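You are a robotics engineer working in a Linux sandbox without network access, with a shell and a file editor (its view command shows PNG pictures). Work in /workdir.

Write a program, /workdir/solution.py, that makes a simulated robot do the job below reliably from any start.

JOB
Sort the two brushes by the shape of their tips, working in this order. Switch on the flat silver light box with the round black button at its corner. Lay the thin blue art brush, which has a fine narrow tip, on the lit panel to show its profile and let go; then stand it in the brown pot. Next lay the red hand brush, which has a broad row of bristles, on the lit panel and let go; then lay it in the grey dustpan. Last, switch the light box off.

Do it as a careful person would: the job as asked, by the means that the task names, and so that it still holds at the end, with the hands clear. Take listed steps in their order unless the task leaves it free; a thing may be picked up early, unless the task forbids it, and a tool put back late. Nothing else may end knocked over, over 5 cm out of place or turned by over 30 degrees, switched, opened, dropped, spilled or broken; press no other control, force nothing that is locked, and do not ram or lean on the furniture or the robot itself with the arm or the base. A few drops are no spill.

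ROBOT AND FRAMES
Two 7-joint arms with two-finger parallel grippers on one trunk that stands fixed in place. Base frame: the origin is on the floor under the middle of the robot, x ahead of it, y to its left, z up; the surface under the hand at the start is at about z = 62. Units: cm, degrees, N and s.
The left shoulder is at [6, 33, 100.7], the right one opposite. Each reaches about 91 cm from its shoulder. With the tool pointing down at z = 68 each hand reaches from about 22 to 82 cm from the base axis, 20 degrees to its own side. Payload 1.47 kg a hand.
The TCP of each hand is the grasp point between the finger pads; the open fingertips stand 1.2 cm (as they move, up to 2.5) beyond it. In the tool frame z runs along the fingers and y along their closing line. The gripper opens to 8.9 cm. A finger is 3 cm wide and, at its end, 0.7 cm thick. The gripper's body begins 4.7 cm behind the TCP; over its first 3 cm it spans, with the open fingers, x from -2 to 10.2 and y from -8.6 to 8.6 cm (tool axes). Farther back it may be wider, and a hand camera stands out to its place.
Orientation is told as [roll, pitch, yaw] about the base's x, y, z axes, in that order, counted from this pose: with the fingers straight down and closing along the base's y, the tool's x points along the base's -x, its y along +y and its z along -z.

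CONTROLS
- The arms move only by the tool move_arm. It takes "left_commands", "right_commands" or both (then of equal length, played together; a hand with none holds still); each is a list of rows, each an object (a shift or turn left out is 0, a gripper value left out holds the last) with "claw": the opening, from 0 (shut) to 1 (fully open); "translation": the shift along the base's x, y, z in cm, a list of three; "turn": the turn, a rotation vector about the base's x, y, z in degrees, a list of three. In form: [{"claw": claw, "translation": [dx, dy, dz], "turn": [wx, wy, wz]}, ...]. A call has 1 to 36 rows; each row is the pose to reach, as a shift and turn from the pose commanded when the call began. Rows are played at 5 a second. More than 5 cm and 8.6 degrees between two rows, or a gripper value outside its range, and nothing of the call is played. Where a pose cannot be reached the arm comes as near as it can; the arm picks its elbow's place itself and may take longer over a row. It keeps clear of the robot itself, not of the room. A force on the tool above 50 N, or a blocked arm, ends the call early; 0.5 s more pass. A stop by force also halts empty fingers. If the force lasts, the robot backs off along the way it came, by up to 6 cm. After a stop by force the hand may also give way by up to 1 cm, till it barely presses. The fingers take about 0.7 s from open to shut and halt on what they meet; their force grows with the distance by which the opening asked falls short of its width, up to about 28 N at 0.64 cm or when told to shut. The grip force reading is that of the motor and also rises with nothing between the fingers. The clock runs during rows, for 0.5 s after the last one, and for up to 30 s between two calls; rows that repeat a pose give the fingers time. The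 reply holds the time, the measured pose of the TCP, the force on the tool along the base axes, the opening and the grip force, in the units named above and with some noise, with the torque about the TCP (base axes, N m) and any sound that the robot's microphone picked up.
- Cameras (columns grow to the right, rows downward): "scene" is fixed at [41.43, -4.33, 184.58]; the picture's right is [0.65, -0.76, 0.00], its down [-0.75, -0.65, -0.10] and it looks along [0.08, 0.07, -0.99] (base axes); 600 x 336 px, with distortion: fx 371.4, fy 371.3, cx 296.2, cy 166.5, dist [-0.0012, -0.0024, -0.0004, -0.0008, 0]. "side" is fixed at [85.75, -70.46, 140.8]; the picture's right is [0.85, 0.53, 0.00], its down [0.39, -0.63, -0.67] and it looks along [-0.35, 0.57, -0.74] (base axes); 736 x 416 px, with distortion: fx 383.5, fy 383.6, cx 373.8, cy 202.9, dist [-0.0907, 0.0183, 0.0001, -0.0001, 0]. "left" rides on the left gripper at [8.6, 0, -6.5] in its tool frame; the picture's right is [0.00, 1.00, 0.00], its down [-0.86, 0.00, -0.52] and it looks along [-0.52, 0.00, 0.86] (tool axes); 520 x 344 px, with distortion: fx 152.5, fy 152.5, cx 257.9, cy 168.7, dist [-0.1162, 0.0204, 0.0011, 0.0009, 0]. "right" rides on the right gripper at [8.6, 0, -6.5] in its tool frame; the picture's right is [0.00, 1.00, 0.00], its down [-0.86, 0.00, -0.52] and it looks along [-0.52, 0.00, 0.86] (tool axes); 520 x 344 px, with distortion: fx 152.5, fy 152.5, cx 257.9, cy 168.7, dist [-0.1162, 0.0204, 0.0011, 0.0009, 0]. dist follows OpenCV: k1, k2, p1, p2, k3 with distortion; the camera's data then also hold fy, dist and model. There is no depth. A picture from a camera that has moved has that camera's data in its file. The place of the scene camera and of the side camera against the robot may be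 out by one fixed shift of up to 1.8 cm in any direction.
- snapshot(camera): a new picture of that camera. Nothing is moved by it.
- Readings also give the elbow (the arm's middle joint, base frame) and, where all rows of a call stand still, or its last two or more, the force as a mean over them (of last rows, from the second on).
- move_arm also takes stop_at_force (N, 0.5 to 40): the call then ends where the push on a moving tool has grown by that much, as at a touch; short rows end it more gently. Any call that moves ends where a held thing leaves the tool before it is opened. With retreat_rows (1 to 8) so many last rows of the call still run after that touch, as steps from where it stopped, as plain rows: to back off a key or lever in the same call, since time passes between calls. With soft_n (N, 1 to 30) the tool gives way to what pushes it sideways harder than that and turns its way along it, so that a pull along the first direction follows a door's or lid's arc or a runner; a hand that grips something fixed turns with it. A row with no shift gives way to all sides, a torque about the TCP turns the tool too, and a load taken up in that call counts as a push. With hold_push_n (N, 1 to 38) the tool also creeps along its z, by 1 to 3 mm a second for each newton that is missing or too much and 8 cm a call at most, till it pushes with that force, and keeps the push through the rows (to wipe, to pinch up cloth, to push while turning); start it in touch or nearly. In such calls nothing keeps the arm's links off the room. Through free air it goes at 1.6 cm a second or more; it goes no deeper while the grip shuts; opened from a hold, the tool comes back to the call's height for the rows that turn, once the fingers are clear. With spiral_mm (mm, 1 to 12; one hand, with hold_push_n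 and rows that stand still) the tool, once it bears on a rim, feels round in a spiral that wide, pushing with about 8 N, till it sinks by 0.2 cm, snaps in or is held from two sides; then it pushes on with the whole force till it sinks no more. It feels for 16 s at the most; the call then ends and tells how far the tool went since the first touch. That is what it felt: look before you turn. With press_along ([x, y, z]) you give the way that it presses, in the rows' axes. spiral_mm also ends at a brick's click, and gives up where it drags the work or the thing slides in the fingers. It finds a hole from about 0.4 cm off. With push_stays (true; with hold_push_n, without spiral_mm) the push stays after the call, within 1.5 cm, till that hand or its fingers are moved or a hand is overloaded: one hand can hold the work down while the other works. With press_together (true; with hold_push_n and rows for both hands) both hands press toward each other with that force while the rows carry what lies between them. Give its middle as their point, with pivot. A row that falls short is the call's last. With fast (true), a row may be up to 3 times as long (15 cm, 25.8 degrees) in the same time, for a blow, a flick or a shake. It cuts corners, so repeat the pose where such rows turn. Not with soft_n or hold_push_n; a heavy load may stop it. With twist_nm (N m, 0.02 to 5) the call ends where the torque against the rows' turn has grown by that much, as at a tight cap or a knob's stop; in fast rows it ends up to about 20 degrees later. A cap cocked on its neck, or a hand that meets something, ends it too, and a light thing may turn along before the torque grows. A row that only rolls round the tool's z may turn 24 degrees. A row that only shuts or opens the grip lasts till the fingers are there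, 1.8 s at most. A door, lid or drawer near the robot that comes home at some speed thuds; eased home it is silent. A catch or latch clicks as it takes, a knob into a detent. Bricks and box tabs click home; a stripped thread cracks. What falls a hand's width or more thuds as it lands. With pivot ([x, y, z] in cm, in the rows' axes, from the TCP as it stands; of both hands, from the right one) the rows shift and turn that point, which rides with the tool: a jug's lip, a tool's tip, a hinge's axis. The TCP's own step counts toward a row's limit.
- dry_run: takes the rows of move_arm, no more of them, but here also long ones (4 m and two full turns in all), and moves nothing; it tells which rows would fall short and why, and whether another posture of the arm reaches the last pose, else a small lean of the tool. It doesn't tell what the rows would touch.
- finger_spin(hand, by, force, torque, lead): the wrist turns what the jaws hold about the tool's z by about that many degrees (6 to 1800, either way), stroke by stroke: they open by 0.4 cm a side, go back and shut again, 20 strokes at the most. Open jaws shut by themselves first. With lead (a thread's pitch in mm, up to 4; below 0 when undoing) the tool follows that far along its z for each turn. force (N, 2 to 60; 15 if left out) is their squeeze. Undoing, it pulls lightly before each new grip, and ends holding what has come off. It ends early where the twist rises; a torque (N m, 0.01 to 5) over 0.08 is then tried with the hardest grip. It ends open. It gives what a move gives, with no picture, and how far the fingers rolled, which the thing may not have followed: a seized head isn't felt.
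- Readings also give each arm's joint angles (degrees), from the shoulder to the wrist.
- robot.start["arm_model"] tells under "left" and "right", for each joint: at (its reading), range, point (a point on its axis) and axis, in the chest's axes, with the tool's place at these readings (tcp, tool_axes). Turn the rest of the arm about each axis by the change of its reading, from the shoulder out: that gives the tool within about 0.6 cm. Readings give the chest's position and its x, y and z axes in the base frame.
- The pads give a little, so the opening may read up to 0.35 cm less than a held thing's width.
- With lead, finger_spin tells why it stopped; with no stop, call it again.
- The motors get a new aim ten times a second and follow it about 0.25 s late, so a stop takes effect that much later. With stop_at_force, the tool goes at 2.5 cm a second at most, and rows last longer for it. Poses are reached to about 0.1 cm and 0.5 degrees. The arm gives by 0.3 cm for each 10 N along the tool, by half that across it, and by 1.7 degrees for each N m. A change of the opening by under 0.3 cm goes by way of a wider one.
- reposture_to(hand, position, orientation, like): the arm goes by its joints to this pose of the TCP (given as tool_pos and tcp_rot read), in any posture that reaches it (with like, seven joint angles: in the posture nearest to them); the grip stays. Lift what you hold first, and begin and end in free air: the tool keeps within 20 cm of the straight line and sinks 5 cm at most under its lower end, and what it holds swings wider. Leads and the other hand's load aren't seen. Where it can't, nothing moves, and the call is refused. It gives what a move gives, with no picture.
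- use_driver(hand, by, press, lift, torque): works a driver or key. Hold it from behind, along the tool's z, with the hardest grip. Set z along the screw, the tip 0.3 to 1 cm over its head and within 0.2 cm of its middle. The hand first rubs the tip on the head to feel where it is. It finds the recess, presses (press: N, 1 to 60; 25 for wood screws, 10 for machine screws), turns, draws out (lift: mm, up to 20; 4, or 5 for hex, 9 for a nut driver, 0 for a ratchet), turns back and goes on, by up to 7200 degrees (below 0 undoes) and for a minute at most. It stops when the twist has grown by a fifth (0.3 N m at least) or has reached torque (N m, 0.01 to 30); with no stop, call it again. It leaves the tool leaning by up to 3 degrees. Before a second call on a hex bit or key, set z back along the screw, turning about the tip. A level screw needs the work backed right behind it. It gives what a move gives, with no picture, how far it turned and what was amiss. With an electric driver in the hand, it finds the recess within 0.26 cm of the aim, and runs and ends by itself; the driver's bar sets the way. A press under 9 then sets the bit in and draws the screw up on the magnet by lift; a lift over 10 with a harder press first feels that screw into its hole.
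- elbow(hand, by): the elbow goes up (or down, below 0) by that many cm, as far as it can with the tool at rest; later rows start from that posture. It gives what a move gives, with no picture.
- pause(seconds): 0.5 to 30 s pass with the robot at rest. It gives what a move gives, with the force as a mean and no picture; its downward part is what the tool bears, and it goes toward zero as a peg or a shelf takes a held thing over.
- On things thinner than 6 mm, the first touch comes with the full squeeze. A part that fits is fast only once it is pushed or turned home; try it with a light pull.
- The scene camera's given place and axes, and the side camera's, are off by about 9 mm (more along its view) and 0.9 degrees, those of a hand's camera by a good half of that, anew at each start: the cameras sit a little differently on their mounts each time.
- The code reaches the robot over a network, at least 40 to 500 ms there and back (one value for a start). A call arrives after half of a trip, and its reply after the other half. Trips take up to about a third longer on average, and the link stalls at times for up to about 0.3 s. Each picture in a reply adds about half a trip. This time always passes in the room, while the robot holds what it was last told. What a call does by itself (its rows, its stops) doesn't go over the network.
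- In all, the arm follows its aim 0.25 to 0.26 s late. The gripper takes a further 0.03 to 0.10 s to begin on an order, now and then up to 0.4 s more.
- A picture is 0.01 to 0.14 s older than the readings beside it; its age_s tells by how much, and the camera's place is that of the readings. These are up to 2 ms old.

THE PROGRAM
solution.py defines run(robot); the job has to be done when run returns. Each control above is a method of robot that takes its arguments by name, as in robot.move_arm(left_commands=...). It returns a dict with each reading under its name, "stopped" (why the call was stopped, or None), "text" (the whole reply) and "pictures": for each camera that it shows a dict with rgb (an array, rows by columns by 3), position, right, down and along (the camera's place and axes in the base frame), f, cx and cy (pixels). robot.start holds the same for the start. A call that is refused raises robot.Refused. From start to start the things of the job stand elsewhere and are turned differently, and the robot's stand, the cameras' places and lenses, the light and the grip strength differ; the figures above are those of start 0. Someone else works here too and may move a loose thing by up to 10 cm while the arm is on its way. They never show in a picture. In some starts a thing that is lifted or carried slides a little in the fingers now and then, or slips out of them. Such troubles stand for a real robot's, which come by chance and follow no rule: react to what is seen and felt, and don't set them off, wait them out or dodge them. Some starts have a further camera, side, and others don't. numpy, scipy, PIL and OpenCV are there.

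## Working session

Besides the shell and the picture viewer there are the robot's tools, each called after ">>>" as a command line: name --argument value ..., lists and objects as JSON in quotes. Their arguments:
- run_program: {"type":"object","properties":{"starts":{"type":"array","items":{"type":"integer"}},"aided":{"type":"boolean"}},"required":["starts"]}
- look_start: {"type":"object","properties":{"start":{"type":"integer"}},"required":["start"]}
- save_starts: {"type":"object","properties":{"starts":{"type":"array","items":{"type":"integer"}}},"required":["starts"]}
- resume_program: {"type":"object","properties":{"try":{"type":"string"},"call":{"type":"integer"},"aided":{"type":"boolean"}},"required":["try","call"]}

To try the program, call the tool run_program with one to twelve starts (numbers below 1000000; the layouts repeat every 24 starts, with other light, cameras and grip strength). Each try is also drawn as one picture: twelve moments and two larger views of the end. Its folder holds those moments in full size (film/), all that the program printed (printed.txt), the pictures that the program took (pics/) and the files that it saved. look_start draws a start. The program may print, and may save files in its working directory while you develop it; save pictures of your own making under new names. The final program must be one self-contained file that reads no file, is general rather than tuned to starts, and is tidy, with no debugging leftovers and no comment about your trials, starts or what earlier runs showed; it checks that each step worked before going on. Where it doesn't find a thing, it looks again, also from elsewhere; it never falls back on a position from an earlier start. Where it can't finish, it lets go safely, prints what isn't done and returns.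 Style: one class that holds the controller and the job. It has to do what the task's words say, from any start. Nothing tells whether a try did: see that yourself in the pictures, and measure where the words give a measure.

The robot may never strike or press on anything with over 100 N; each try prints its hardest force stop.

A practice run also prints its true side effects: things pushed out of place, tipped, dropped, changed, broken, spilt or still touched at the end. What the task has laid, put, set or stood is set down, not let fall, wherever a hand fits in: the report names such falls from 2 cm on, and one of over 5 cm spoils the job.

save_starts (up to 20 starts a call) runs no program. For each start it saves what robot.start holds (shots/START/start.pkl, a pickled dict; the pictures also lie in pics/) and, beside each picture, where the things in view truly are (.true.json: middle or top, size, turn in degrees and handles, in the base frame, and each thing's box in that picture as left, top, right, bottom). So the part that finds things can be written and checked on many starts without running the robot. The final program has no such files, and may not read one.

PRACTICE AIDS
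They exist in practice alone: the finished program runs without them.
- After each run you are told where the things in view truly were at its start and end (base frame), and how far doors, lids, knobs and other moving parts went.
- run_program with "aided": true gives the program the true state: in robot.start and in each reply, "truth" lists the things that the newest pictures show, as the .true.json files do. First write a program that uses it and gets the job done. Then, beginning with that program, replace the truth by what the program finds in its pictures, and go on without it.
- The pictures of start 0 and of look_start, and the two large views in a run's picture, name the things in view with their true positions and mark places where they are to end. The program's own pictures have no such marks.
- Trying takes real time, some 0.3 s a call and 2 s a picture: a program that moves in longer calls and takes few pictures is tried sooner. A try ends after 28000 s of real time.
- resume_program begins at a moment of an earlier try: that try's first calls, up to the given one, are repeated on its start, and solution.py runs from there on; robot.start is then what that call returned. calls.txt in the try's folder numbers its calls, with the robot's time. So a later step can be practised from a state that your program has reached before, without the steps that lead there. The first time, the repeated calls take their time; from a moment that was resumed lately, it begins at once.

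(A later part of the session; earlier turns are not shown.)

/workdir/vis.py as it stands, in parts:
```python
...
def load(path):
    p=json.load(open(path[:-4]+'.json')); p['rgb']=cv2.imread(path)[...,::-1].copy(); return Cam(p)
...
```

>>> run_program --starts '[114,115,116,117,118,119,120,121,122,123,124,125]'

```text
start 114: the program ran to its end; ended at 293 s after 110 calls; force stops 0; side effects: none; picture: runs/031_start114/film.png
truly, at the start (base frame, cm): light box power button middle [63.0, -16.5, 64.2], slid to -0.0 (shut 0.0, open 0.2); art brush middle [44.8, 5.4, 62.5], turned 87.0 degrees; light box top top [77.9, 0.0, 64.2], turned -90.0 degrees; brush water pot middle [46.4, 39.3, 66.2], turned 12.0 degrees; hand brush middle [51.0, -6.9, 65.9], turned -90.0 degrees; dustpan middle [69.2, -37.0, 65.2], turned 0.0 degrees; paper blending stump middle [71.0, 33.0, 62.7], turned -90.0 degrees; desk lamp middle [85.5, 30.0, 84.8], turned -65.0 degrees; light box middle [77.0, 0.0, 63.1], turned -90.0 degrees
truly, at the end (base frame, cm): light box power button middle [63.0, -16.5, 64.2], slid to -0.0 (shut 0.0, open 0.2); art brush middle [44.3, 42.1, 73.4], turned 116.0 degrees; light box top top [77.9, 0.0, 64.2], turned -90.0 degrees; brush water pot middle [46.4, 39.3, 66.2], turned 12.0 degrees; hand brush middle [74.0, -33.4, 66.3], turned -109.0 degrees; dustpan middle [69.2, -37.0, 65.2], turned 0.0 degrees
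truly, parts that move: light box power button slides from 0 (shut) to 2 (open) mm: -0 at the start, -0 to 1.4 on the way, -0 at the end; top plan chest drawer slides from 0 (shut) to 613 (open) mm: 0 at the start, 0 to 0 on the way, 0 at the end; second plan chest drawer slides from 0 (shut) to 613 (open) mm: 0 at the start, 0 to 0 on the way, 0 at the end; third plan chest drawer slides from 0 (shut) to 613 (open) mm: 0 at the start, 0 to 0 on the way, 0 at the end; desk lamp switch slides from 0 (shut) to 2 (open) mm: -0 at the start, -0 to -0 on the way, -0 at the end

start 115: the program ran to its end; ended at 263 s after 99 calls; force stops 0; side effects: none; picture: runs/031_start115/film.png
truly, at the start (base frame, cm): light box power button middle [58.0, -11.5, 64.2], slid to -0.0 (shut 0.0, open 0.2); art brush middle [38.4, 9.2, 62.5], turned -85.0 degrees; light box top top [72.9, 5.0, 64.2], turned -90.0 degrees; brush water pot middle [52.1, 45.0, 66.2], turned 29.0 degrees; hand brush middle [46.0, -1.9, 65.9], turned -90.0 degrees; dustpan middle [78.8, -34.6, 65.2], turned 166.0 degrees
truly, at the end (base frame, cm): light box power button middle [58.0, -11.5, 64.2], slid to -0.0 (shut 0.0, open 0.2); art brush middle [54.1, 48.0, 73.4], turned 58.0 degrees; light box top top [72.9, 5.0, 64.2], turned -90.0 degrees; brush water pot middle [52.1, 45.0, 66.2], turned 29.0 degrees; hand brush middle [73.8, -30.2, 66.3], turned -74.0 degrees; dustpan middle [78.8, -34.6, 65.2], turned 166.0 degrees
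truly, parts that move: light box power button slides from 0 (shut) to 2 (open) mm: -0 at the start, -0 to 1.4 on the way, -0 at the end; top plan chest drawer slides from 0 (shut) to 613 (open) mm: 0 at the start, 0 to 0 on the way, 0 at the end; second plan chest drawer slides from 0 (shut) to 613 (open) mm: 0 at the start, 0 to 0 on the way, 0 at the end; third plan chest drawer slides from 0 (shut) to 613 (open) mm: 0 at the start, 0 to 0 on the way, 0 at the end; fourth plan chest drawer slides from 0 (shut) to 613 (open) mm: 0 at the start, 0 to 0 on the way, 0 at the end; desk lamp switch slides from 0 (shut) to 2 (open) mm: -0 at the start, -0 to -0 on the way, -0 at the end

start 116: the program ran to its end; ended at 273 s after 104 calls; force stops 0; side effects: none; picture: runs/031_start116/film.png
truly, at the start (base frame, cm): light box power button middle [58.0, -16.5, 64.2], slid to -0.0 (shut 0.0, open 0.2); art brush middle [43.0, 15.0, 62.5], turned -90.0 degrees; light box top top [72.9, 0.0, 64.2], turned -90.0 degrees; brush water pot middle [54.1, 36.9, 66.2], turned 6.0 degrees; hand brush middle [49.7, -1.3, 65.9], turned -102.0 degrees; dustpan middle [55.1, -41.4, 65.2], turned -8.0 degrees; paper blending stump middle [66.0, 33.0, 62.7], turned -90.0 degrees; light box middle [72.0, 0.0, 63.1], turned -90.0 degrees; desk lamp middle [80.5, 30.0, 84.8], turned -65.0 degrees
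truly, at the end (base frame, cm): light box power button middle [58.0, -16.5, 64.2], slid to -0.0 (shut 0.0, open 0.2); art brush middle [56.1, 40.0, 71.8], turned 57.0 degrees; light box top top [72.9, 0.0, 64.2], turned -90.0 degrees; brush water pot middle [54.1, 36.9, 66.2], turned 6.0 degrees; hand brush middle [60.9, -38.7, 66.3], turned -119.0 degrees; dustpan middle [55.1, -41.4, 65.2], turned -8.0 degrees
truly, parts that move: light box power button slides from 0 (shut) to 2 (open) mm: -0 at the start, -0 to 1.4 on the way, -0 at the end; top plan chest drawer slides from 0 (shut) to 613 (open) mm: 0 at the start, 0 to 0 on the way, 0 at the end; second plan chest drawer slides from 0 (shut) to 613 (open) mm: 0 at the start, 0 to 0 on the way, 0 at the end; third plan chest drawer slides from 0 (shut) to 613 (open) mm: 0 at the start, 0 to 0 on the way, 0 at the end; desk lamp switch slides from 0 (shut) to 2 (open) mm: -0 at the start, -0 to -0 on the way, -0 at the end

start 117: the program ran to its end; ended at 237 s after 86 calls; force stops 0; side effects: none; picture: runs/031_start117/film.png
truly, at the start (base frame, cm): light box power button middle [53.0, -11.5, 64.2], slid to -0.0 (shut 0.0, open 0.2); art brush middle [38.0, 20.0, 62.5], turned -90.0 degrees; light box top top [67.9, 5.0, 64.2], turned -90.0 degrees; brush water pot middle [43.1, 45.0, 66.2], turned 151.0 degrees; hand brush middle [46.9, 12.7, 65.9], turned -93.0 degrees; dustpan middle [49.6, -37.4, 65.2], turned 179.0 degrees; light box middle [67.0, 5.0, 63.1], turned -90.0 degrees
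truly, at the end (base frame, cm): light box power button middle [53.0, -11.5, 64.2], slid to -0.0 (shut 0.0, open 0.2); art brush middle [44.2, 48.6, 71.8], turned 73.0 degrees; light box top top [67.9, 5.0, 64.2], turned -90.0 degrees; brush water pot middle [43.1, 45.0, 66.2], turned 151.0 degrees; hand brush middle [44.9, -33.8, 66.3], turned -70.0 degrees; dustpan middle [49.6, -37.4, 65.2], turned 179.0 degrees
truly, parts that move: light box power button slides from 0 (shut) to 2 (open) mm: -0 at the start, -0 to 1.4 on the way, -0 at the end; top plan chest drawer slides from 0 (shut) to 613 (open) mm: 0 at the start, 0 to 0 on the way, 0 at the end; second plan chest drawer slides from 0 (shut) to 613 (open) mm: 0 at the start, 0 to 0 on the way, 0 at the end; third plan chest drawer slides from 0 (shut) to 613 (open) mm: 0 at the start, 0 to 0 on the way, 0 at the end; desk lamp switch slides from 0 (shut) to 2 (open) mm: -0 at the start, -0 to -0 on the way, -0 at the end; fourth plan chest drawer slides from 0 (shut) to 613 (open) mm: 0 at the start, 0 to 0 on the way, 0 at the end

start 118: the program ran to its end; ended at 257 s after 103 calls; force stops 0; side effects: none; picture: runs/031_start118/film.png
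truly, at the start (base frame, cm): art brush middle [44.6, 10.5, 62.5], turned 84.0 degrees; light box top top [77.9, 5.0, 64.2], turned -90.0 degrees; brush water pot middle [52.5, 38.0, 66.2], turned -135.0 degrees; hand brush middle [51.5, -18.8, 65.9], turned -102.0 degrees; dustpan middle [81.9, -33.8, 65.2], turned -173.0 degrees
truly, at the end (base frame, cm): art brush middle [52.2, 41.7, 71.8], turned 96.0 degrees; light box top top [77.9, 5.0, 64.2], turned -90.0 degrees; brush water pot middle [52.5, 38.0, 66.2], turned -135.0 degrees; hand brush middle [74.8, -31.9, 66.3], turned -52.0 degrees; dustpan middle [81.9, -33.8, 65.2], turned -173.0 degrees
truly, parts that move: top plan chest drawer slides from 0 (shut) to 613 (open) mm: 0 at the start, 0 to 0 on the way, 0 at the end; second plan chest drawer slides from 0 (shut) to 613 (open) mm: 0 at the start, 0 to 0 on the way, 0 at the end; light box power button slides from 0 (shut) to 2 (open) mm: -0 at the start, -0 to 1.4 on the way, -0 at the end; third plan chest drawer slides from 0 (shut) to 613 (open) mm: 0 at the start, 0 to 0 on the way, 0 at the end; desk lamp switch slides from 0 (shut) to 2 (open) mm: -0 at the start, -0 to -0 on the way, -0 at the end

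start 119: the program ran to its end; ended at 249 s after 88 calls; force stops 0; side effects: none; picture: runs/031_start119/film.png
truly, at the start (base frame, cm): art brush middle [43.0, 25.0, 62.5], turned -90.0 degrees; light box top top [72.9, 10.0, 64.2], turned -90.0 degrees; brush water pot middle [45.9, 52.1, 66.2], turned 82.0 degrees; hand brush middle [46.0, 3.1, 65.9], turned -90.0 degrees; dustpan middle [63.2, -32.4, 65.2], turned 1.0 degrees
truly, at the end (base frame, cm): light box power button middle [58.0, -6.5, 64.2], slid to -0.0 (shut 0.0, open 0.2); art brush middle [46.5, 55.8, 71.8], turned 82.0 degrees; light box top top [72.9, 10.0, 64.2], turned -90.0 degrees; brush water pot middle [45.9, 52.1, 66.2], turned 82.0 degrees; hand brush middle [68.5, -28.6, 66.3], turned -109.0 degrees; dustpan middle [63.2, -32.4, 65.2], turned 1.0 degrees; cotton rag middle [38.5, -66.4, 80.3], its own corners [[26.5, -55.3, 80.3], [27.0, -76.9, 80.4], [48.9, -76.6, 80.3], [48.5, -55.1, 80.5]], 100% lying open
truly, parts that move: top plan chest drawer slides from 0 (shut) to 613 (open) mm: 0 at the start, 0 to 0 on the way, 0 at the end; second plan chest drawer slides from 0 (shut) to 613 (open) mm: 0 at the start, 0 to 0 on the way, 0 at the end; light box power button slides from 0 (shut) to 2 (open) mm: -0 at the start, -0 to 1.4 on the way, -0 at the end; third plan chest drawer slides from 0 (shut) to 613 (open) mm: 0 at the start, 0 to 0 on the way, 0 at the end; fourth plan chest drawer slides from 0 (shut) to 613 (open) mm: 0 at the start, 0 to 0 on the way, 0 at the end; desk lamp switch slides from 0 (shut) to 2 (open) mm: -0 at the start, -0 to -0 on the way, -0 at the end

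start 120: the program ran to its end; ended at 231 s after 87 calls; force stops 0; side effects: none; picture: runs/031_start120/film.png
truly, at the start (base frame, cm): light box power button middle [53.0, -6.5, 64.2], slid to -0.0 (shut 0.0, open 0.2); art brush middle [46.4, 25.3, 62.5], turned 81.0 degrees; light box top top [67.9, 10.0, 64.2], turned -90.0 degrees; brush water pot middle [38.5, 52.8, 66.2], turned -123.0 degrees; hand brush middle [41.0, 3.1, 65.9], turned -90.0 degrees; dustpan middle [58.5, -30.3, 65.2], turned -13.0 degrees; light box middle [67.0, 10.0, 63.1], turned -90.0 degrees; paper blending stump middle [61.0, 43.0, 62.7], turned -90.0 degrees
truly, at the end (base frame, cm): light box power button middle [53.0, -6.5, 64.2], slid to -0.0 (shut 0.0, open 0.2); art brush middle [39.0, 56.5, 71.8], turned 87.0 degrees; light box top top [67.9, 10.0, 64.2], turned -90.0 degrees; brush water pot middle [38.5, 52.8, 66.2], turned -123.0 degrees; hand brush middle [64.0, -27.8, 66.3], turned -123.0 degrees; dustpan middle [58.5, -30.3, 65.2], turned -13.0 degrees
truly, parts that move: light box power button slides from 0 (shut) to 2 (open) mm: -0 at the start, -0 to 1.5 on the way, -0 at the end; top plan chest drawer slides from 0 (shut) to 613 (open) mm: 0 at the start, 0 to 0 on the way, 0 at the end; second plan chest drawer slides from 0 (shut) to 613 (open) mm: 0 at the start, 0 to 0 on the way, 0 at the end; third plan chest drawer slides from 0 (shut) to 613 (open) mm: 0 at the start, 0 to 0 on the way, 0 at the end; desk lamp switch slides from 0 (shut) to 2 (open) mm: -0 at the start, -0 to -0 on the way, -0 at the end

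start 121: the program ran to its end; ended at 237 s after 89 calls; force stops 0; side effects: none; picture: runs/031_start121/film.png
truly, at the start (base frame, cm): light box power button middle [58.0, -6.5, 64.2], slid to -0.0 (shut 0.0, open 0.2); art brush middle [37.9, 30.8, 62.5], turned 91.0 degrees; light box top top [72.9, 10.0, 64.2], turned -90.0 degrees; brush water pot middle [52.1, 48.0, 66.2], turned -77.0 degrees; hand brush middle [46.0, 3.1, 65.9], turned -90.0 degrees; dustpan middle [66.6, -28.0, 65.2], turned 11.0 degrees; light box middle [72.0, 10.0, 63.1], turned -90.0 degrees; paper blending stump middle [66.0, 43.0, 62.7], turned -90.0 degrees; desk lamp middle [80.5, 40.0, 84.8], turned -65.0 degrees
truly, at the end (base frame, cm): light box power button middle [58.0, -6.5, 64.2], slid to -0.0 (shut 0.0, open 0.2); art brush middle [52.0, 51.7, 71.9], turned 91.0 degrees; light box top top [72.9, 10.0, 64.2], turned -90.0 degrees; brush water pot middle [52.1, 48.0, 66.2], turned -77.0 degrees; hand brush middle [70.8, -22.6, 66.3], turned -99.0 degrees; dustpan middle [66.6, -28.0, 65.2], turned 11.0 degrees; cotton rag middle [38.5, -66.4, 80.3], its own corners [[26.5, -55.3, 80.3], [27.0, -76.9, 80.4], [48.9, -76.6, 80.3], [48.5, -55.1, 80.5]], 100% lying open
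truly, parts that move: light box power button slides from 0 (shut) to 2 (open) mm: -0 at the start, -0 to 1.3 on the way, -0 at the end; top plan chest drawer slides from 0 (shut) to 613 (open) mm: 0 at the start, 0 to 0 on the way, 0 at the end; second plan chest drawer slides from 0 (shut) to 613 (open) mm: 0 at the start, 0 to 0 on the way, 0 at the end; third plan chest drawer slides from 0 (shut) to 613 (open) mm: 0 at the start, 0 to 0 on the way, 0 at the end; fourth plan chest drawer slides from 0 (shut) to 613 (open) mm: 0 at the start, 0 to 0 on the way, 0 at the end; desk lamp switch slides from 0 (shut) to 2 (open) mm: -0 at the start, -0 to -0 on the way, -0 at the end

start 122: the program ran to its end; ended at 206 s after 84 calls; force stops 0; side effects: none; picture: runs/031_start122/film.png
truly, at the start (base frame, cm): light box power button middle [63.0, -16.5, 64.2], slid to -0.0 (shut 0.0, open 0.2); art brush middle [51.3, 19.8, 62.5], turned 71.0 degrees; light box top top [77.9, 0.0, 64.2], turned -90.0 degrees; brush water pot middle [57.9, 43.4, 66.2], turned 119.0 degrees; hand brush middle [51.0, -6.9, 65.9], turned -90.0 degrees; dustpan middle [60.8, -41.8, 65.2], turned -7.0 degrees
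truly, at the end (base frame, cm): light box power button middle [63.0, -16.5, 64.2], slid to -0.0 (shut 0.0, open 0.2); art brush middle [59.3, 46.8, 71.8], turned 68.0 degrees; light box top top [77.9, 0.0, 64.2], turned -90.0 degrees; brush water pot middle [57.9, 43.4, 66.2], turned 119.0 degrees; hand brush middle [66.0, -38.6, 66.3], turned -117.0 degrees; dustpan middle [60.8, -41.8, 65.2], turned -7.0 degrees
truly, parts that move: light box power button slides from 0 (shut) to 2 (open) mm: -0 at the start, -0 to 1.4 on the way, -0 at the end; top plan chest drawer slides from 0 (shut) to 613 (open) mm: 0 at the start, 0 to 0 on the way, 0 at the end; second plan chest drawer slides from 0 (shut) to 613 (open) mm: 0 at the start, 0 to 0 on the way, 0 at the end; third plan chest drawer slides from 0 (shut) to 613 (open) mm: 0 at the start, 0 to 0 on the way, 0 at the end; desk lamp switch slides from 0 (shut) to 2 (open) mm: -0 at the start, -0 to -0 on the way, -0 at the end

start 123: the program ran to its end; ended at 318 s after 117 calls; force stops 0; side effects: none; picture: runs/031_start123/film.png
truly, at the start (base frame, cm): light box power button middle [58.0, -6.5, 64.2], slid to -0.0 (shut 0.0, open 0.2); art brush middle [40.5, 13.6, 62.5], turned -95.0 degrees; light box top top [72.9, 10.0, 64.2], turned -90.0 degrees; brush water pot middle [53.4, 47.0, 66.2], turned 163.0 degrees; hand brush middle [46.0, 3.1, 65.9], turned -90.0 degrees; dustpan middle [62.4, -27.8, 65.2], turned 0.0 degrees; light box middle [72.0, 10.0, 63.1], turned -90.0 degrees
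truly, at the end (base frame, cm): light box power button middle [58.0, -6.5, 64.2], slid to -0.0 (shut 0.0, open 0.2); art brush middle [55.3, 50.2, 71.8], turned 58.0 degrees; light box top top [72.9, 10.0, 64.2], turned -90.0 degrees; brush water pot middle [53.4, 47.0, 66.2], turned 163.0 degrees; hand brush middle [67.3, -23.9, 66.3], turned -109.0 degrees; dustpan middle [62.4, -27.8, 65.2], turned 0.0 degrees; cotton rag middle [38.5, -66.4, 80.3], its own corners [[26.5, -55.3, 80.3], [27.0, -76.9, 80.4], [48.9, -76.6, 80.3], [48.5, -55.1, 80.5]], 100% lying open
truly, parts that move: light box power button slides from 0 (shut) to 2 (open) mm: -0 at the start, -0 to 1.4 on the way, -0 at the end; top plan chest drawer slides from 0 (shut) to 613 (open) mm: 0 at the start, 0 to 0 on the way, 0 at the end; second plan chest drawer slides from 0 (shut) to 613 (open) mm: 0 at the start, 0 to 0 on the way, 0 at the end; third plan chest drawer slides from 0 (shut) to 613 (open) mm: 0 at the start, 0 to 0 on the way, 0 at the end; desk lamp switch slides from 0 (shut) to 2 (open) mm: -0 at the start, -0 to -0 on the way, -0 at the end; fourth plan chest drawer slides from 0 (shut) to 613 (open) mm: 0 at the start, 0 to 0 on the way, 0 at the end

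start 124: the program ran to its end; ended at 244 s after 89 calls; force stops 0; side effects: none; picture: runs/031_start124/film.png
truly, at the start (base frame, cm): light box power button middle [63.0, -11.5, 64.2], slid to -0.0 (shut 0.0, open 0.2); art brush middle [47.8, 23.1, 62.5], turned -43.0 degrees; light box top top [77.9, 5.0, 64.2], turned -90.0 degrees; brush water pot middle [53.7, 37.9, 66.2], turned -107.0 degrees; hand brush middle [51.0, -1.9, 65.9], turned -90.0 degrees; dustpan middle [57.0, -34.6, 65.2], turned 16.0 degrees
truly, at the end (base frame, cm): light box power button middle [63.0, -11.5, 64.2], slid to -0.0 (shut 0.0, open 0.2); art brush middle [53.2, 41.6, 71.8], turned 97.0 degrees; light box top top [77.9, 5.0, 64.2], turned -90.0 degrees; brush water pot middle [53.7, 37.9, 66.2], turned -107.0 degrees; hand brush middle [61.2, -29.6, 66.3], turned -95.0 degrees; dustpan middle [57.0, -34.6, 65.2], turned 16.0 degrees
truly, parts that move: light box power button slides from 0 (shut) to 2 (open) mm: -0 at the start, -0 to 1.4 on the way, -0 at the end; top plan chest drawer slides from 0 (shut) to 613 (open) mm: 0 at the start, 0 to 0 on the way, 0 at the end; second plan chest drawer slides from 0 (shut) to 613 (open) mm: 0 at the start, 0 to 0 on the way, 0 at the end; third plan chest drawer slides from 0 (shut) to 613 (open) mm: 0 at the start, 0 to 0 on the way, 0 at the end; desk lamp switch slides from 0 (shut) to 2 (open) mm: -0 at the start, -0 to -0 on the way, -0 at the end

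start 125: the program ran to its end; ended at 226 s after 87 calls; force stops 0; side effects: none; picture: runs/031_start125/film.png
truly, at the start (base frame, cm): light box power button middle [58.0, -6.5, 64.2], slid to -0.0 (shut 0.0, open 0.2); art brush middle [39.4, 19.4, 62.5], turned -84.0 degrees; light box top top [72.9, 10.0, 64.2], turned -90.0 degrees; brush water pot middle [42.5, 41.5, 66.2], turned -96.0 degrees; hand brush middle [45.9, -12.1, 65.9], turned 112.0 degrees; dustpan middle [76.8, -31.7, 65.2], turned 174.0 degrees; light box middle [72.0, 10.0, 63.1], turned -90.0 degrees; paper blending stump middle [66.0, 43.0, 62.7], turned -90.0 degrees; top plan chest drawer middle [65.5, 7.0, 53.2], slid to 0.0 (shut 0.0, open 61.3)
truly, at the end (base frame, cm): light box power button middle [58.0, -6.5, 64.2], slid to -0.0 (shut 0.0, open 0.2); art brush middle [41.2, 45.0, 71.8], turned 108.0 degrees; light box top top [72.9, 10.0, 64.2], turned -90.0 degrees; brush water pot middle [42.5, 41.5, 66.2], turned -96.0 degrees; hand brush middle [70.3, -34.0, 66.3], turned 54.0 degrees; dustpan middle [76.8, -31.7, 65.2], turned 174.0 degrees; cotton rag middle [38.5, -66.4, 80.3], its own corners [[26.5, -55.3, 80.3], [27.0, -76.9, 80.4], [48.9, -76.6, 80.3], [48.5, -55.1, 80.5]], 100% lying open
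truly, parts that move: light box power button slides from 0 (shut) to 2 (open) mm: -0 at the start, -0 to 1.4 on the way, -0 at the end; top plan chest drawer slides from 0 (shut) to 613 (open) mm: 0 at the start, 0 to 0 on the way, 0 at the end; second plan chest drawer slides from 0 (shut) to 613 (open) mm: 0 at the start, 0 to 0 on the way, 0 at the end; third plan chest drawer slides from 0 (shut) to 613 (open) mm: 0 at the start, 0 to 0 on the way, 0 at the end; fourth plan chest drawer slides from 0 (shut) to 613 (open) mm: 0 at the start, 0 to 0 on the way, 0 at the end; desk lamp switch slides from 0 (shut) to 2 (open) mm: -0 at the start, -0 to -0 on the way, -0 at the end
```

```bash
cd /workdir && cat sb.sh; ./sb.sh 031; for d in runs/031_*; do tail -n 3 $d/printed.txt | grep -c "job is done"; done | tr '\n' ' '
```

```text
for d in runs/$1_*; do echo "${d#runs/}: $(awk '/^#/{n=$1} /Setback|Not done|job is done|Trace/{print n" "$0}' $d/printed.txt | sed 's/Setback: //' | uniq -c -f1 | tr -s ' ' | cut -c1-110 | tr '\n' ';')"; done
031_start114:  1 #39 the art brush is not between the fingers; 1 #110 The job is done.;
031_start115:  1 #99 The job is done.;
031_start116:  1 #47 the art brush is not in the fingers; 1 #104 The job is done.;
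031_start117:  1 #86 The job is done.;
031_start118:  1 #42 the art brush is not between the fingers; 1 #103 The job is done.;
031_start119:  1 #88 The job is done.;
031_start120:  1 #87 The job is done.;
031_start121:  1 #89 The job is done.;
031_start122:  1 #84 The job is done.;
031_start123:  1 #59 the art brush is not in the fingers; 1 #117 The job is done.;
031_start124:  1 #89 The job is done.;
031_start125:  1 #87 The job is done.;
0 0 0 0 0 0 0 0 0 0 0 0 
```

View /workdir/runs/031_start123/film.png

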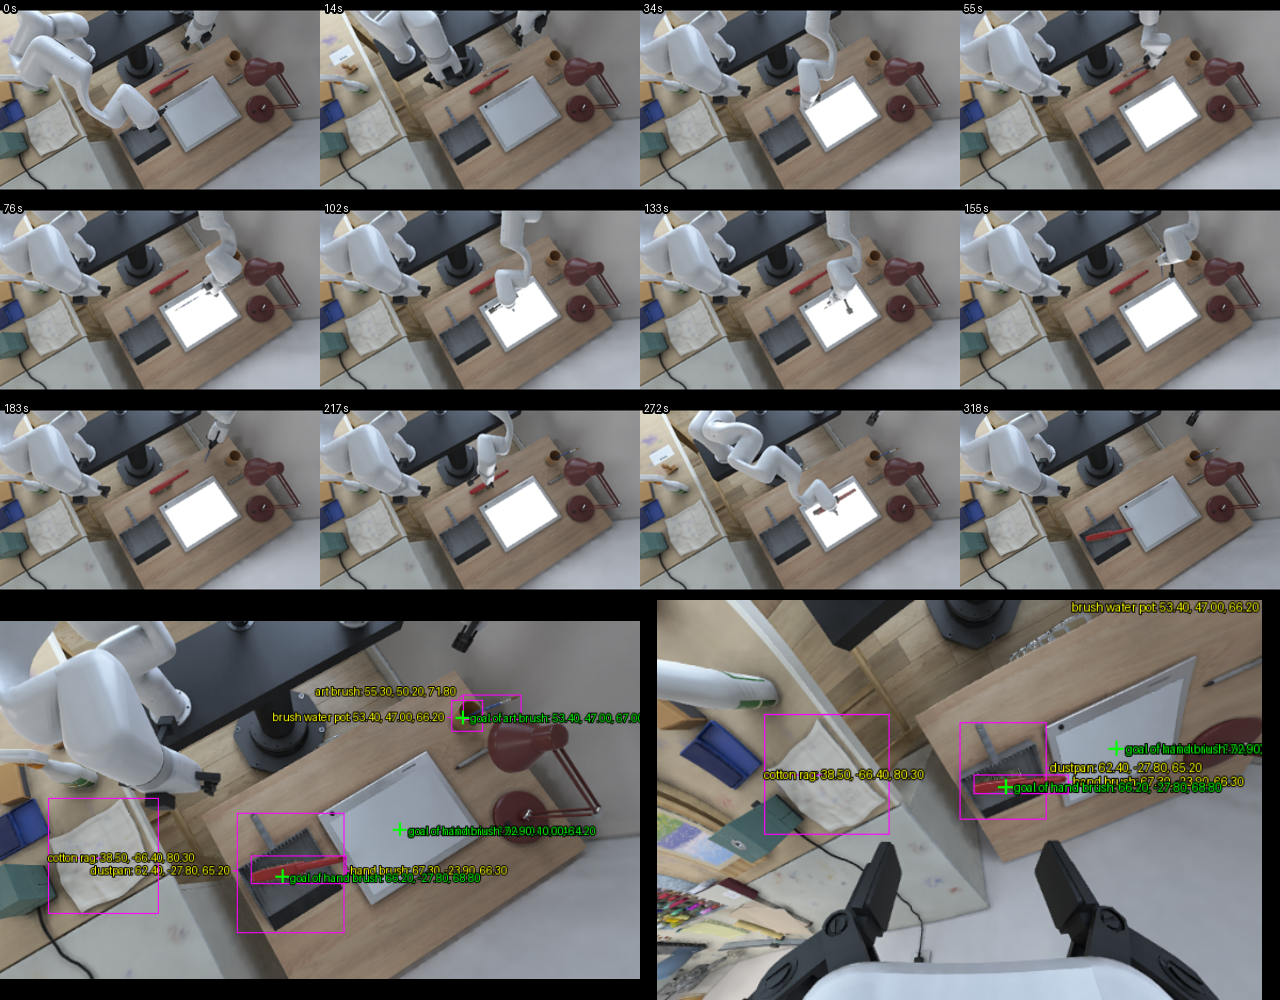

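```bash
cd /workdir && sed -n '/^#52 /,/^#80 /p' runs/031_start123/printed.txt | cut -c1-170; echo; sed -n '/^#44 /,/^#50 /p' runs/031_start116/printed.txt | cut -c1-170
```

```text
#52 move l t140 p[64.69, 7.77, 75.53] r[-0.3, 21.9, -91.4] F[-0.8, -0.4, -0.3] w3.12 q[50, 63, -35, 65, 13, 68, 112] 
#53 move l t145 p[64.78, 11.03, 67.08] r[-0.3, 21.9, -91.4] F[-0.4, 0.3, 1.1] w3.12 q[47, 69, -33, 69, 14, 58, 111] stopped in row 23 (left hand): the force on the tool c
#54 snap left
   between_fingers ['left', 'art brush'] -> True  (0.0s)
#55 move l t147 p[64.8, 11.06, 67.11] r[-0.2, 21.9, -91.4] F[-0.4, 0.2, 0.0] w0.92 q[47, 69, -33, 69, 14, 58, 111] 
#56 move l t149 p[64.84, 11.09, 71.01] r[0.2, 21.7, -91.2] F[-0.1, -0.3, 0.0] w0.92 q[49, 64, -34, 72, 13, 60, 110] 
   plan_ending ['pot'] -> (np.float64(2.523461458733264), array([53.9, 47.4, 75.6, 60. , 56. ]))  (0.1s)
#57 elbo l t151 p[64.85, 11.05, 71.02] r[0.2, 21.6, -91.2] F[0.2, -0.2, 0.1] w0.92 q[40, 60, -20, 72, -2, 59, 118] 
#58 move l t155 p[47.37, 24.07, 79.08] r[0.1, -17.4, 164.7] F[0.9, 0.2, -1.3] w0.92 q[3, 20, 10, 121, -5, 57, 1] 
#59 move l t158 p[47.68, 32.67, 84.26] r[0.6, -42.6, 96.2] F[0.2, -0.1, 0.1] w0.0 q[9, 16, 11, 124, -43, 70, -38] stopped in row 13 (left hand): the held thing left the t
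Setback: the art brush is not in the fingers
#60 move l t162 p[47.85, 27.21, 88.99] r[-0.1, -0.1, 90.1] F[-0.1, 0.9, -0.6] w8.9 q[0, -3, 8, 134, 0, 49, -82] 
#61 snap left
   art brush: True [ 39.9  38.5  62.  126.4]  d1.3 sc [(0.65, 1.0), 0] 
#62 move l t164 p[40.0, 26.46, 83.89] r[-0.2, -19.8, 90.3] F[-0.5, -0.3, 0.1] w8.9 q[3, -6, 17, 147, -23, 48, -53] 
#63 snap left
   art brush: True [ 40.   38.5  62.  125.9]  d1.0 sc [(0.82, 1.0), 0] 
   plan_grasp ['art brush', 'pot'] -> (np.float64(2.958118103660059), 'left', array([  1.4,   0. ,   2.9,   0. , -22. ]), 0)  (0.5s)
   plan_grasp ['art brush', 'pot'] -> (np.float64(2.958118103660059), 'left', array([  1.4,   0. ,   2.9,   0. , -22. ]), 0)  (0.5s)
#64 elbo l t167 p[40.0, 26.46, 83.89] r[-0.2, -19.7, 90.3] F[-0.3, -0.4, 1.0] w8.9 q[3, -6, 17, 147, -23, 48, -53] 
#65 move l t170 p[36.43, 43.12, 75.92] r[-0.1, 22.2, 126.1] F[-0.2, 0.3, -0.6] w3.08 q[-23, 1, -2, 158, 55, 27, -130] 
#66 snap left
   pot: True [53.7 47.2 62.   0. ]  d0.8 sc [(0.74, 1.0)] 
   dustpan: False [ 62.1 -28.   62.    0.6]  d1.3 sc [0] 
   hand brush: False [ 46.1   2.7  62.  270.5]  d1.0 sc [0] 
   art brush: True [ 39.9  38.6  62.  126.3]  d0.6 sc [(0.92, 1.0), 0] 
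#67 move l t173 p[37.09, 42.42, 73.23] r[0.0, 22.1, 126.6] F[0.4, -0.4, 0.4] w3.08 q[-22, 8, 0, 156, 66, 24, -138] 
#68 move l t179 p[39.07, 39.87, 64.87] r[0.0, 22.1, 126.6] F[-0.4, 0.8, 0.5] w3.08 q[-21, 30, 6, 144, 95, 18, -163] stopped in row 23 (left hand): the force on the tool c
#69 snap left
   between_fingers ['left', 'art brush'] -> True  (0.0s)
#70 move l t181 p[39.05, 39.87, 64.9] r[0.0, 22.1, 126.6] F[0.1, 0.0, 0.5] w0.93 q[-21, 30, 6, 144, 95, 18, -163] 
#71 move l t183 p[39.07, 39.82, 68.8] r[0.0, 22.1, 126.6] F[-0.2, 0.5, 0.1] w0.93 q[-20, 20, 6, 149, 84, 19, -150] 
   plan_ending ['pot'] -> (np.float64(1.2770938738636501), array([54. , 47.7, 75.6, 60. , 56. ]))  (0.1s)
#72 move l t187 p[52.51, 38.56, 87.09] r[0.2, 3.6, 110.8] F[-1.0, 0.4, -0.1] w0.88 q[-8, 7, 0, 126, 5, 47, -81] 
#73 move l t191 p[47.93, 37.23, 87.04] r[0.1, -56.1, 59.7] F[0.3, -0.1, -0.4] w0.88 q[12, -1, 4, 148, -81, 54, -41] 
#74 snap left
   dustpan: False [ 62.1 -28.   62.    0.6]  d1.3 sc [0] 
   hand brush: False [ 46.1   2.7  62.  270.5]  d1.0 sc [0] 
   pot: True [53.7 47.2 62.   0. ]  d1.2 sc [(0.64, 0.91)] 
#75 move l t194 p[54.08, 47.63, 86.05] r[0.1, -56.1, 59.7] F[0.5, -0.2, -0.4] w0.88 q[1, 9, -5, 138, -96, 43, -41] 
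#76 move l t201 p[53.99, 47.78, 75.35] r[0.0, -56.1, 59.7] F[0.6, -0.8, -0.3] w0.88 q[2, 27, -5, 132, -108, 45, -22] stopped in row 27 (left hand): the force on the tool 
   set_down [] -> -0.26353003855217594  (0.0s)
#77 snap left
#78 move l t203 p[53.96, 47.79, 75.33] r[0.1, -56.1, 59.7] F[-0.3, -0.4, 0.3] w3.09 q[2, 27, -5, 133, -108, 45, -22] 
#79 move l t205 p[48.9, 38.99, 81.96] r[0.1, -56.1, 59.7] F[-0.2, 0.1, -0.5] w3.09 q[10, 10, 2, 145, -90, 52, -31] 
#80 snap left

#44 snap left
   between_fingers ['left', 'art brush'] -> True  (0.0s)
#45 move l t114 p[67.18, 3.24, 67.09] r[0.0, 22.3, -121.1] F[-0.1, -0.4, 0.6] w0.9 q[34, 68, -4, 61, -24, 54, 106] 
#46 move l t116 p[67.23, 3.21, 70.96] r[0.0, 22.3, -121.0] F[0.2, 0.0, 0.7] w0.9 q[34, 64, -4, 64, -23, 56, 105] 
   plan_ending ['pot'] -> (np.float64(2.544075209803989), array([55.4, 36. , 77.1, 45. , 56. ]))  (0.1s)
#47 move l t119 p[55.68, 6.72, 85.22] r[0.5, 22.3, -120.8] F[0.6, 0.4, 1.9] w0.0 q[39, 26, -4, 103, -25, 55, 110] stopped in row 11 (left hand): the held thing left the t
Setback: the art brush is not in the fingers
#48 move l t123 p[55.1, 12.66, 83.77] r[-0.4, 0.0, -60.1] F[-0.1, -0.2, 0.3] w8.85 q[30, 21, -8, 112, 4, 47, 139] 
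#49 snap left
   art brush: True [ 60.1   6.4  64.2 238.6]  d0.9 sc [(0.85, 1.0), 0] 
   plan_grasp ['art brush', 'pot'] -> (np.float64(4.4025104237985815), 'left', array([  1.4,   0. ,   2.9,   0. , -22. ]), 0)  (0.6s)
   plan_grasp ['art brush', 'pot'] -> (np.float64(4.4025104237985815), 'left', array([  1.4,   0. ,   2.9,   0. , -22. ]), 0)  (0.6s)
#50 move l t128 p[56.92, 1.19, 77.99] r[-0.4, 21.8, -121.6] F[0.2, 0.2, 0.0] w3.04 q[42, 41, -4, 92, -24, 53, 113] 
```

```bash
cd /workdir && for f in runs/*/printed.txt; do if grep -q "held thing left\|is not in the fingers" $f; then echo "== ${f#runs/} $(grep -m1 'light box: True' $f | cut -c15-50) $(grep -c DEV $f)"; awk '/^#.* move/{prev=last; last=$0} /is not in the fingers/{print substr(prev,1,70); print substr(last,1,70); want=1} want&&/brush: True/{print substr($0,1,70); want=0}' $f; fi; done 2>/dev/null | head -120
```

```text
== 013_start12/printed.txt True [72.3 -0.4 62.  -0.1]  d3.3 sc  0
#31 move r t84 p[67.97, -4.71, 67.09] r[0.0, 22.6, -77.8] F[0.0, 0.1, 
#32 move r t86 p[67.97, -4.73, 67.12] r[0.0, 22.6, -77.8] F[0.2, 0.5, 
   art brush: True [ 63.5 -13.8  64.2 276. ]  d3.0 sc [0.23, 0.17, 0.1
== 013_start5/printed.txt True [71.3  9.6 62.  -0. ]  d2.7 sc  0
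#36 move l t96 p[70.28, 13.53, 67.09] r[0.0, 22.0, -135.2] F[0.7, 0.8,
#37 move l t97 p[70.27, 13.51, 67.08] r[0.0, 22.0, -135.2] F[0.5, 0.2,
== 013_start8/printed.txt True [77.9 10.5 62.  -0.5]  d3.0 sc  0
#18 move l t49 p[50.53, 17.92, 64.86] r[0.0, -20.5, 127.1] F[-0.5, 1.6
#19 move l t50 p[50.54, 17.89, 64.89] r[0.0, -20.5, 127.0] F[-0.3, -0.
   art brush: True [ 52.8  11.   62.  304.5]  d3.0 sc [0.42, 0.17, 0.0
== 014_start10/printed.txt True [71.3 10.4 62.   0.3]  d3.0 sc  0
#54 move l t133 p[46.04, -0.27, 72.16] r[0.1, -0.1, 89.6] F[-0.2, 0.2,
#55 move l t137 p[63.13, 5.99, 79.51] r[-0.1, -0.1, 89.6] F[0.1, 0.8, 
   hand brush: True [54.8  7.8 62.  95.6]  d0.8 sc [0.62] err [ 3.8 -5
== 017_start37/printed.txt True [ 67.    4.9  62.  360. ]  d1.9 1
#25 move r t61 p[33.59, 25.22, 65.26] r[-0.1, 34.6, -134.2] F[0.4, 0.5
#26 move r t62 p[33.58, 25.18, 66.07] r[-0.2, 34.5, -134.3] F[-0.5, -0
   art brush: True [ 33.1  26.3  62.  235.3]  d1.0 sc [(0.86, 0.9), (0
== 017_start38/printed.txt True [ 67.    0.5  62.  360.3]  d2.3 1
#28 move r t60 p[57.02, 6.0, 75.01] r[0.0, 22.1, -134.9] F[-0.4, 0.5, 
#29 move r t63 p[57.02, 6.0, 75.0] r[0.0, 22.1, -134.9] F[0.5, -0.7, 0
   art brush: True [ 56.7   6.1  64.2 224.7]  d0.8 sc [(0.98, 1.0), (0
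#75 move r t189 p[58.43, -6.25, 78.44] r[35.0, -0.5, 85.1] F[-0.6, 0.1
#76 move r t192 p[58.47, -6.27, 78.46] r[0.2, -0.3, 85.4] F[-0.1, 0.2,
   hand brush: True [ 48.6 -11.1  62.   87.8] brush on its left d0.9 s
== 017_start40/printed.txt True [67.2 -0.1 62.  -0.6]  d2.6 sc  1
#44 move l t112 p[51.11, 6.62, 87.18] r[0.0, -32.7, 124.5] F[0.0, -0.1
#45 move l t115 p[51.11, 6.62, 87.19] r[0.0, -32.7, 124.5] F[0.2, -0.2
   art brush: True [ 46.4  12.8  62.  119.5]  d1.3 sc [(1.0, 1.0), (0.
#90 move r t226 p[61.7, -5.53, 76.62] r[-35.0, 0.1, 87.4] F[0.8, 0.8, 
#91 move r t228 p[61.67, -5.55, 76.57] r[0.2, -0.2, 87.1] F[-0.8, 1.0,
   hand brush: True [66.1 -1.  64.2 78.9]  d2.6 sc [(0.53, 0.87), 0, 0
== 018_start37/printed.txt True [ 67.    4.9  62.  360. ]  d1.9 1
#76 move r t209 p[62.18, 1.95, 78.36] r[-35.0, 0.0, 89.4] F[-0.6, -0.3
#77 move r t212 p[62.14, 1.94, 78.41] r[-0.2, 0.0, 89.5] F[-0.3, 0.4, 
== 018_start38/printed.txt True [ 67.    0.5  62.  360.3]  d2.3 1
#61 move r t158 p[58.17, -5.87, 78.47] r[34.9, 0.0, 85.1] F[-0.3, -0.3
#62 move r t160 p[58.2, -5.94, 78.48] r[0.1, 0.2, 85.1] F[-0.2, -0.4, 
   hand brush: True [ 43.7 -10.2  62.   83. ] brush on its right d1.0 
#98 move r t245 p[68.78, -17.63, 73.11] r[0.3, -15.0, 91.7] F[0.4, 0.1
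#99 move r t246 p[68.86, -17.59, 73.19] r[0.2, -15.0, 91.8] F[0.3, 0.2
   hand brush: True [ 74.6 -20.5  62.  288.1]  d0.9 sc [(0.59, 1.0), 0
== 018_start40/printed.txt True [67.2 -0.1 62.  -0.6]  d2.6 sc  1
#75 move r t194 p[61.88, -6.04, 76.55] r[-35.0, 0.2, 87.5] F[0.4, 0.0,
#76 move r t196 p[61.89, -5.85, 76.58] r[-0.1, 0.1, 87.6] F[-0.4, 0.4,
== 019_start37/printed.txt True [ 67.    4.9  62.  360. ]  d1.9 1
#74 move r t206 p[62.4, 1.77, 78.45] r[-35.1, -0.2, 89.8] F[-0.2, 0.0,
#75 move r t208 p[62.4, 1.79, 78.46] r[0.0, 0.1, 89.8] F[-0.4, 0.1, -0
   hand brush: True [ 70.8   3.7  64.2 265.8] brush on its back d0.8 s
== 019_start38/printed.txt True [67.   0.5 62.   0.3]  d2.3 sc  1
#62 move r t160 p[53.38, 1.72, 78.43] r[35.4, -0.1, 85.1] F[-0.7, 0.7,
#63 move r t162 p[53.36, 1.7, 78.35] r[0.4, 0.0, 85.0] F[-0.3, 0.4, 0.
   hand brush: True [41.4 -4.7 62.  94.9] brush on its back d1.0 sc [0
== 019_start40/printed.txt True [67.2 -0.1 62.  -0.6]  d2.6 sc  1
#74 move r t193 p[62.09, -5.42, 76.45] r[-35.1, -0.3, 87.7] F[0.1, 0.7
#75 move r t196 p[62.0, -5.42, 76.41] r[0.0, -0.3, 87.4] F[-0.6, 0.2, 
   hand brush: True [ 71.   -3.9  64.2 271. ] brush on its back d0.8 s
== 020_start37/printed.txt True [ 67.    4.9  62.  360. ]  d1.9 1
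#82 move r t229 p[62.35, 1.82, 78.4] r[-34.9, -0.2, 90.5] F[0.7, 0.6, 
#83 move r t232 p[62.38, 1.85, 78.46] r[0.0, 0.2, 90.5] F[-0.5, -0.2, 
   hand brush: True [ 70.3   5.6  64.2 267.8] brush on its back d0.9 s
== 020_start40/printed.txt True [67.2 -0.1 62.  -0.6]  d2.6 sc  1
#75 move r t196 p[61.98, -5.87, 76.54] r[-34.9, 0.0, 87.1] F[-0.5, 0.0
#76 move r t198 p[62.08, -5.76, 76.59] r[0.2, -0.1, 87.1] F[-0.4, -0.7
   hand brush: True [ 69.2  -2.8  64.2 268.1] brush on its back d0.8 s
== 023_start73/printed.txt True [68.5 11.5 62.   0.4]  d3.0 sc  0
#27 move l t63 p[50.44, 11.09, 84.06] r[-0.3, -20.0, -74.0] F[-0.2, -0
#28 move l t67 p[72.33, 4.95, 75.01] r[0.0, -20.0, -44.3] F[0.2, -0.1,
   art brush: True [ 71.7   4.6  64.2 134.7]  d0.9 sc [(0.95, 1.0), 0]
== 024_start76/printed.txt True [74.5  7.5 62.  -0. ]  d3.8 sc  0
#90 move l t250 p[51.01, 5.1, 96.93] r[0.0, -9.9, 148.7] F[0.1, 0.5, -
#91 move l t252 p[52.36, -1.12, 94.05] r[-0.2, -12.1, 175.8] F[-0.1, -
   hand brush: True [ 39.1 -23.3  62.  269.4] brush on its back d2.4 s
== 024_start81/printed.txt True [ 71.7  10.1  62.  360.1]  d1.7 0
#55 move l t143 p[75.36, 7.9, 67.09] r[0.0, 21.9, 136.3] F[0.4, 0.9, 1
#56 move l t145 p[75.49, 8.0, 71.04] r[0.0, 21.8, 136.3] F[-0.4, 0.0, 
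   art brush: True [ 77.3   5.9  64.2 135.5]  d0.9 sc [(0.94, 1.0), 0]
== 025_start82/printed.txt True [ 71.2   9.5  62.  360. ]  d2.4 0
#44 move l t114 p[50.36, 18.2, 87.1] r[0.2, -40.0, 138.4] F[0.0, 0.3, 
#45 move l t118 p[46.65, 32.96, 87.15] r[0.3, -55.9, 105.1] F[1.6, 1.8
   art brush: True [ 45.5  37.4  62.  106.3]  d1.2 sc [(0.66, 1.0), 0]
== 025_start86/printed.txt True [66.7 -0.  62.   0. ]  d2.1 sc  0
#43 move l t99 p[65.69, 0.66, 67.11] r[0.1, 21.8, -132.9] F[-0.4, -0.1
#44 move l t102 p[65.74, 0.64, 71.13] r[0.1, 21.8, -132.9] F[0.0, 0.2,
   art brush: True [ 67.9   3.   64.2 227.6]  d0.9 sc [(0.93, 1.0), 0]
== 025_start89/printed.txt True [71.  -0.2 62.  -0.2]  d4.6 sc  0
#55 move r t140 p[41.93, -7.98, 72.4] r[0.0, 0.0, -86.7] F[-0.4, -0.5,
#57 move r t144 p[52.02, -2.46, 78.47] r[-0.1, 0.0, -98.3] F[0.1, 0.3,
   hand brush: True [ 47.2  -2.   62.  272.5]  d0.9 sc [(0.97, 1.0), 0
== 031_start116/printed.txt True [71.3 -1.  62.  -0. ]  d2.4 sc  0
#46 move l t116 p[67.23, 3.21, 70.96] r[0.0, 22.3, -121.0] F[0.2, 0.0,
#47 move l t119 p[55.68, 6.72, 85.22] r[0.5, 22.3, -120.8] F[0.6, 0.4,
   art brush: True [ 60.1   6.4  64.2 238.6]  d0.9 sc [(0.85, 1.0), 0]
== 031_start123/printed.txt True [71.5  9.2 62.   0. ]  d1.9 sc  0
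#58 move l t155 p[47.37, 24.07, 79.08] r[0.1, -17.4, 164.7] F[0.9, 0.2
#59 move l t158 p[47.68, 32.67, 84.26] r[0.6, -42.6, 96.2] F[0.2, -0.1
   art brush: True [ 39.9  38.5  62.  126.4]  d1.3 sc [(0.65, 1.0), 0]
```

```bash
cd /workdir && python3 - <<'E'
import pickle,numpy as np
np.set_printoptions(precision=1,suppress=True,linewidth=200)
L=pickle.load(open('layouts.pkl','rb'))
for i in range(24):
    t=L[i][0]; print(i,{k[:5]:v[[0,1,3]] for k,v in t.items() if k in('desk','light box','pot','art brush')})
E
```

```text
0 {'light': array([67.5, 10. , -0. ]), 'desk': array([69.5,  6. , -0. ]), 'pot': array([38.9, 52.9,  0. ]), 'art b': array([46.7, 25.7, 81.1])}
1 {'light': array([71.8, 11.3, -0.6]), 'desk': array([73.7,  8.3, -0.6]), 'pot': array([52.2, 48. ,  0. ]), 'art b': array([38.1, 31.3, 90.6])}
2 {'light': array([76.6, -0.3, -0.5]), 'desk': array([ 76.2,  -2.7, 359.1]), 'pot': array([57.6, 43. ,  0. ]), 'art b': array([51.2, 19.4, 70.5])}
3 {'light': array([71.6,  9.6,  0. ]), 'desk': array([ 71.8,   7.8, 360. ]), 'pot': array([53.4, 46.8,  0. ]), 'art b': array([ 40.6,  13.4, 264. ])}
4 {'light': array([77. ,  4.9,  0. ]), 'desk': array([78.8,  1.4,  0.1]), 'pot': array([53.9, 39. ,  0. ]), 'art b': array([ 48. ,  22.9, 317.4])}
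5 {'light': array([ 71.1,   9.6, 360. ]), 'desk': array([ 72.2,   5.6, 360. ]), 'pot': array([42.2, 41.3,  0. ]), 'art b': array([ 39.6,  18.9, 275.4])}
6 {'light': array([77. , -0.2, -0.8]), 'desk': array([78. , -1.3, -1. ]), 'pot': array([56.9, 40.4,  0. ]), 'art b': array([51.3, 27.3, -0.1])}
7 {'light': array([71.9,  4.9, -0.7]), 'desk': array([72.5,  2. ,  0.4]), 'pot': array([42.1, 38.6,  0. ]), 'art b': array([44.4, 23.9, 48. ])}
8 {'light': array([76.9,  9.2, -0.1]), 'desk': array([79.8,  5.5, -0.5]), 'pot': array([59.4, 36.9,  0. ]), 'art b': array([ 48.3,  19.8, 307.1])}
9 {'light': array([71.7,  9.8, -0. ]), 'desk': array([74.7,  7.8, -0. ]), 'pot': array([51. , 49.8,  0. ]), 'art b': array([37.9,  4.4, 90. ])}
10 {'light': array([ 71.8,   9.5, 359.7]), 'desk': array([73.4,  5.4,  0.3]), 'pot': array([41.8, 52.7,  0. ]), 'art b': array([ 40.4,  29.4, 272.7])}
11 {'light': array([71.8,  9.7, -0. ]), 'desk': array([73.1,  6.5,  0.4]), 'pot': array([41.4, 53.5,  0. ]), 'art b': array([51.8, 15.7, 87.1])}
12 {'light': array([ 72.6,   0.2, 359.1]), 'desk': array([73.3, -1.3, -0. ]), 'pot': array([48.6, 20.4,  0. ]), 'art b': array([ 41.7,   5.6, 267.8])}
13 {'light': array([67.1,  4.8,  0.8]), 'desk': array([68.4, -0.7, -0.2]), 'pot': array([47. , 44.4,  0. ]), 'art b': array([ 34.4,  24.8, 270.6])}
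14 {'light': array([66.2, -0.8, -0.6]), 'desk': array([ 67.7,  -2.5, 360. ]), 'pot': array([42.2, 38.1,  0. ]), 'art b': array([ 37.7,  21.7, 223.7])}
15 {'light': array([ 54.6, -47. , 313.7]), 'desk': array([ 51.2, -51.3, 315.2]), 'pot': array([69.3, -7. ,  0. ]), 'art b': array([ 36.3, -17.3, 231.3])}
16 {'light': array([67.3, -0.7,  0.6]), 'desk': array([68.3, -4.8,  0.1]), 'pot': array([48.4, 38.1,  0. ]), 'art b': array([ 36.6,  23.6, 238.7])}
17 {'light': array([71.2, -0.4,  0. ]), 'desk': array([72.5, -1.9,  0.6]), 'pot': array([46. , 32.6,  0. ]), 'art b': array([ 51.1,  13.3, 259.7])}
18 {'light': array([76.6,  0.1,  0. ]), 'desk': array([77.6, -1.6,  0.5]), 'pot': array([46.3, 39.3,  0. ]), 'art b': array([44.7,  5.4, 86.4])}
19 {'light': array([72. ,  4.7,  0. ]), 'desk': array([72.5,  2. , -0.9]), 'pot': array([52.1, 45.1,  0. ]), 'art b': array([ 38.5,   9. , 275.1])}
20 {'light': array([71.8, -0.3, -0. ]), 'desk': array([73.3, -1.8,  0.1]), 'pot': array([54.2, 37.1,  0. ]), 'art b': array([ 43.1,  14.7, 269.9])}
21 {'light': array([66.9,  4.5,  0. ]), 'desk': array([68.5,  2.8, -0.5]), 'pot': array([42.6, 45. ,  0. ]), 'art b': array([ 38.1,  19.4, 270.3])}
22 {'light': array([76.4,  5.3, -0.3]), 'desk': array([ 78. ,   1.8, 359.3]), 'pot': array([52.4, 37.5,  0. ]), 'art b': array([44.2, 10.3, 83.6])}
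23 {'light': array([72. ,  9.8, -0.4]), 'desk': array([73.5,  7.4,  0.8]), 'pot': array([45.9, 50.3,  0. ]), 'art b': array([ 43.3,  24.8, 270.1])}
```

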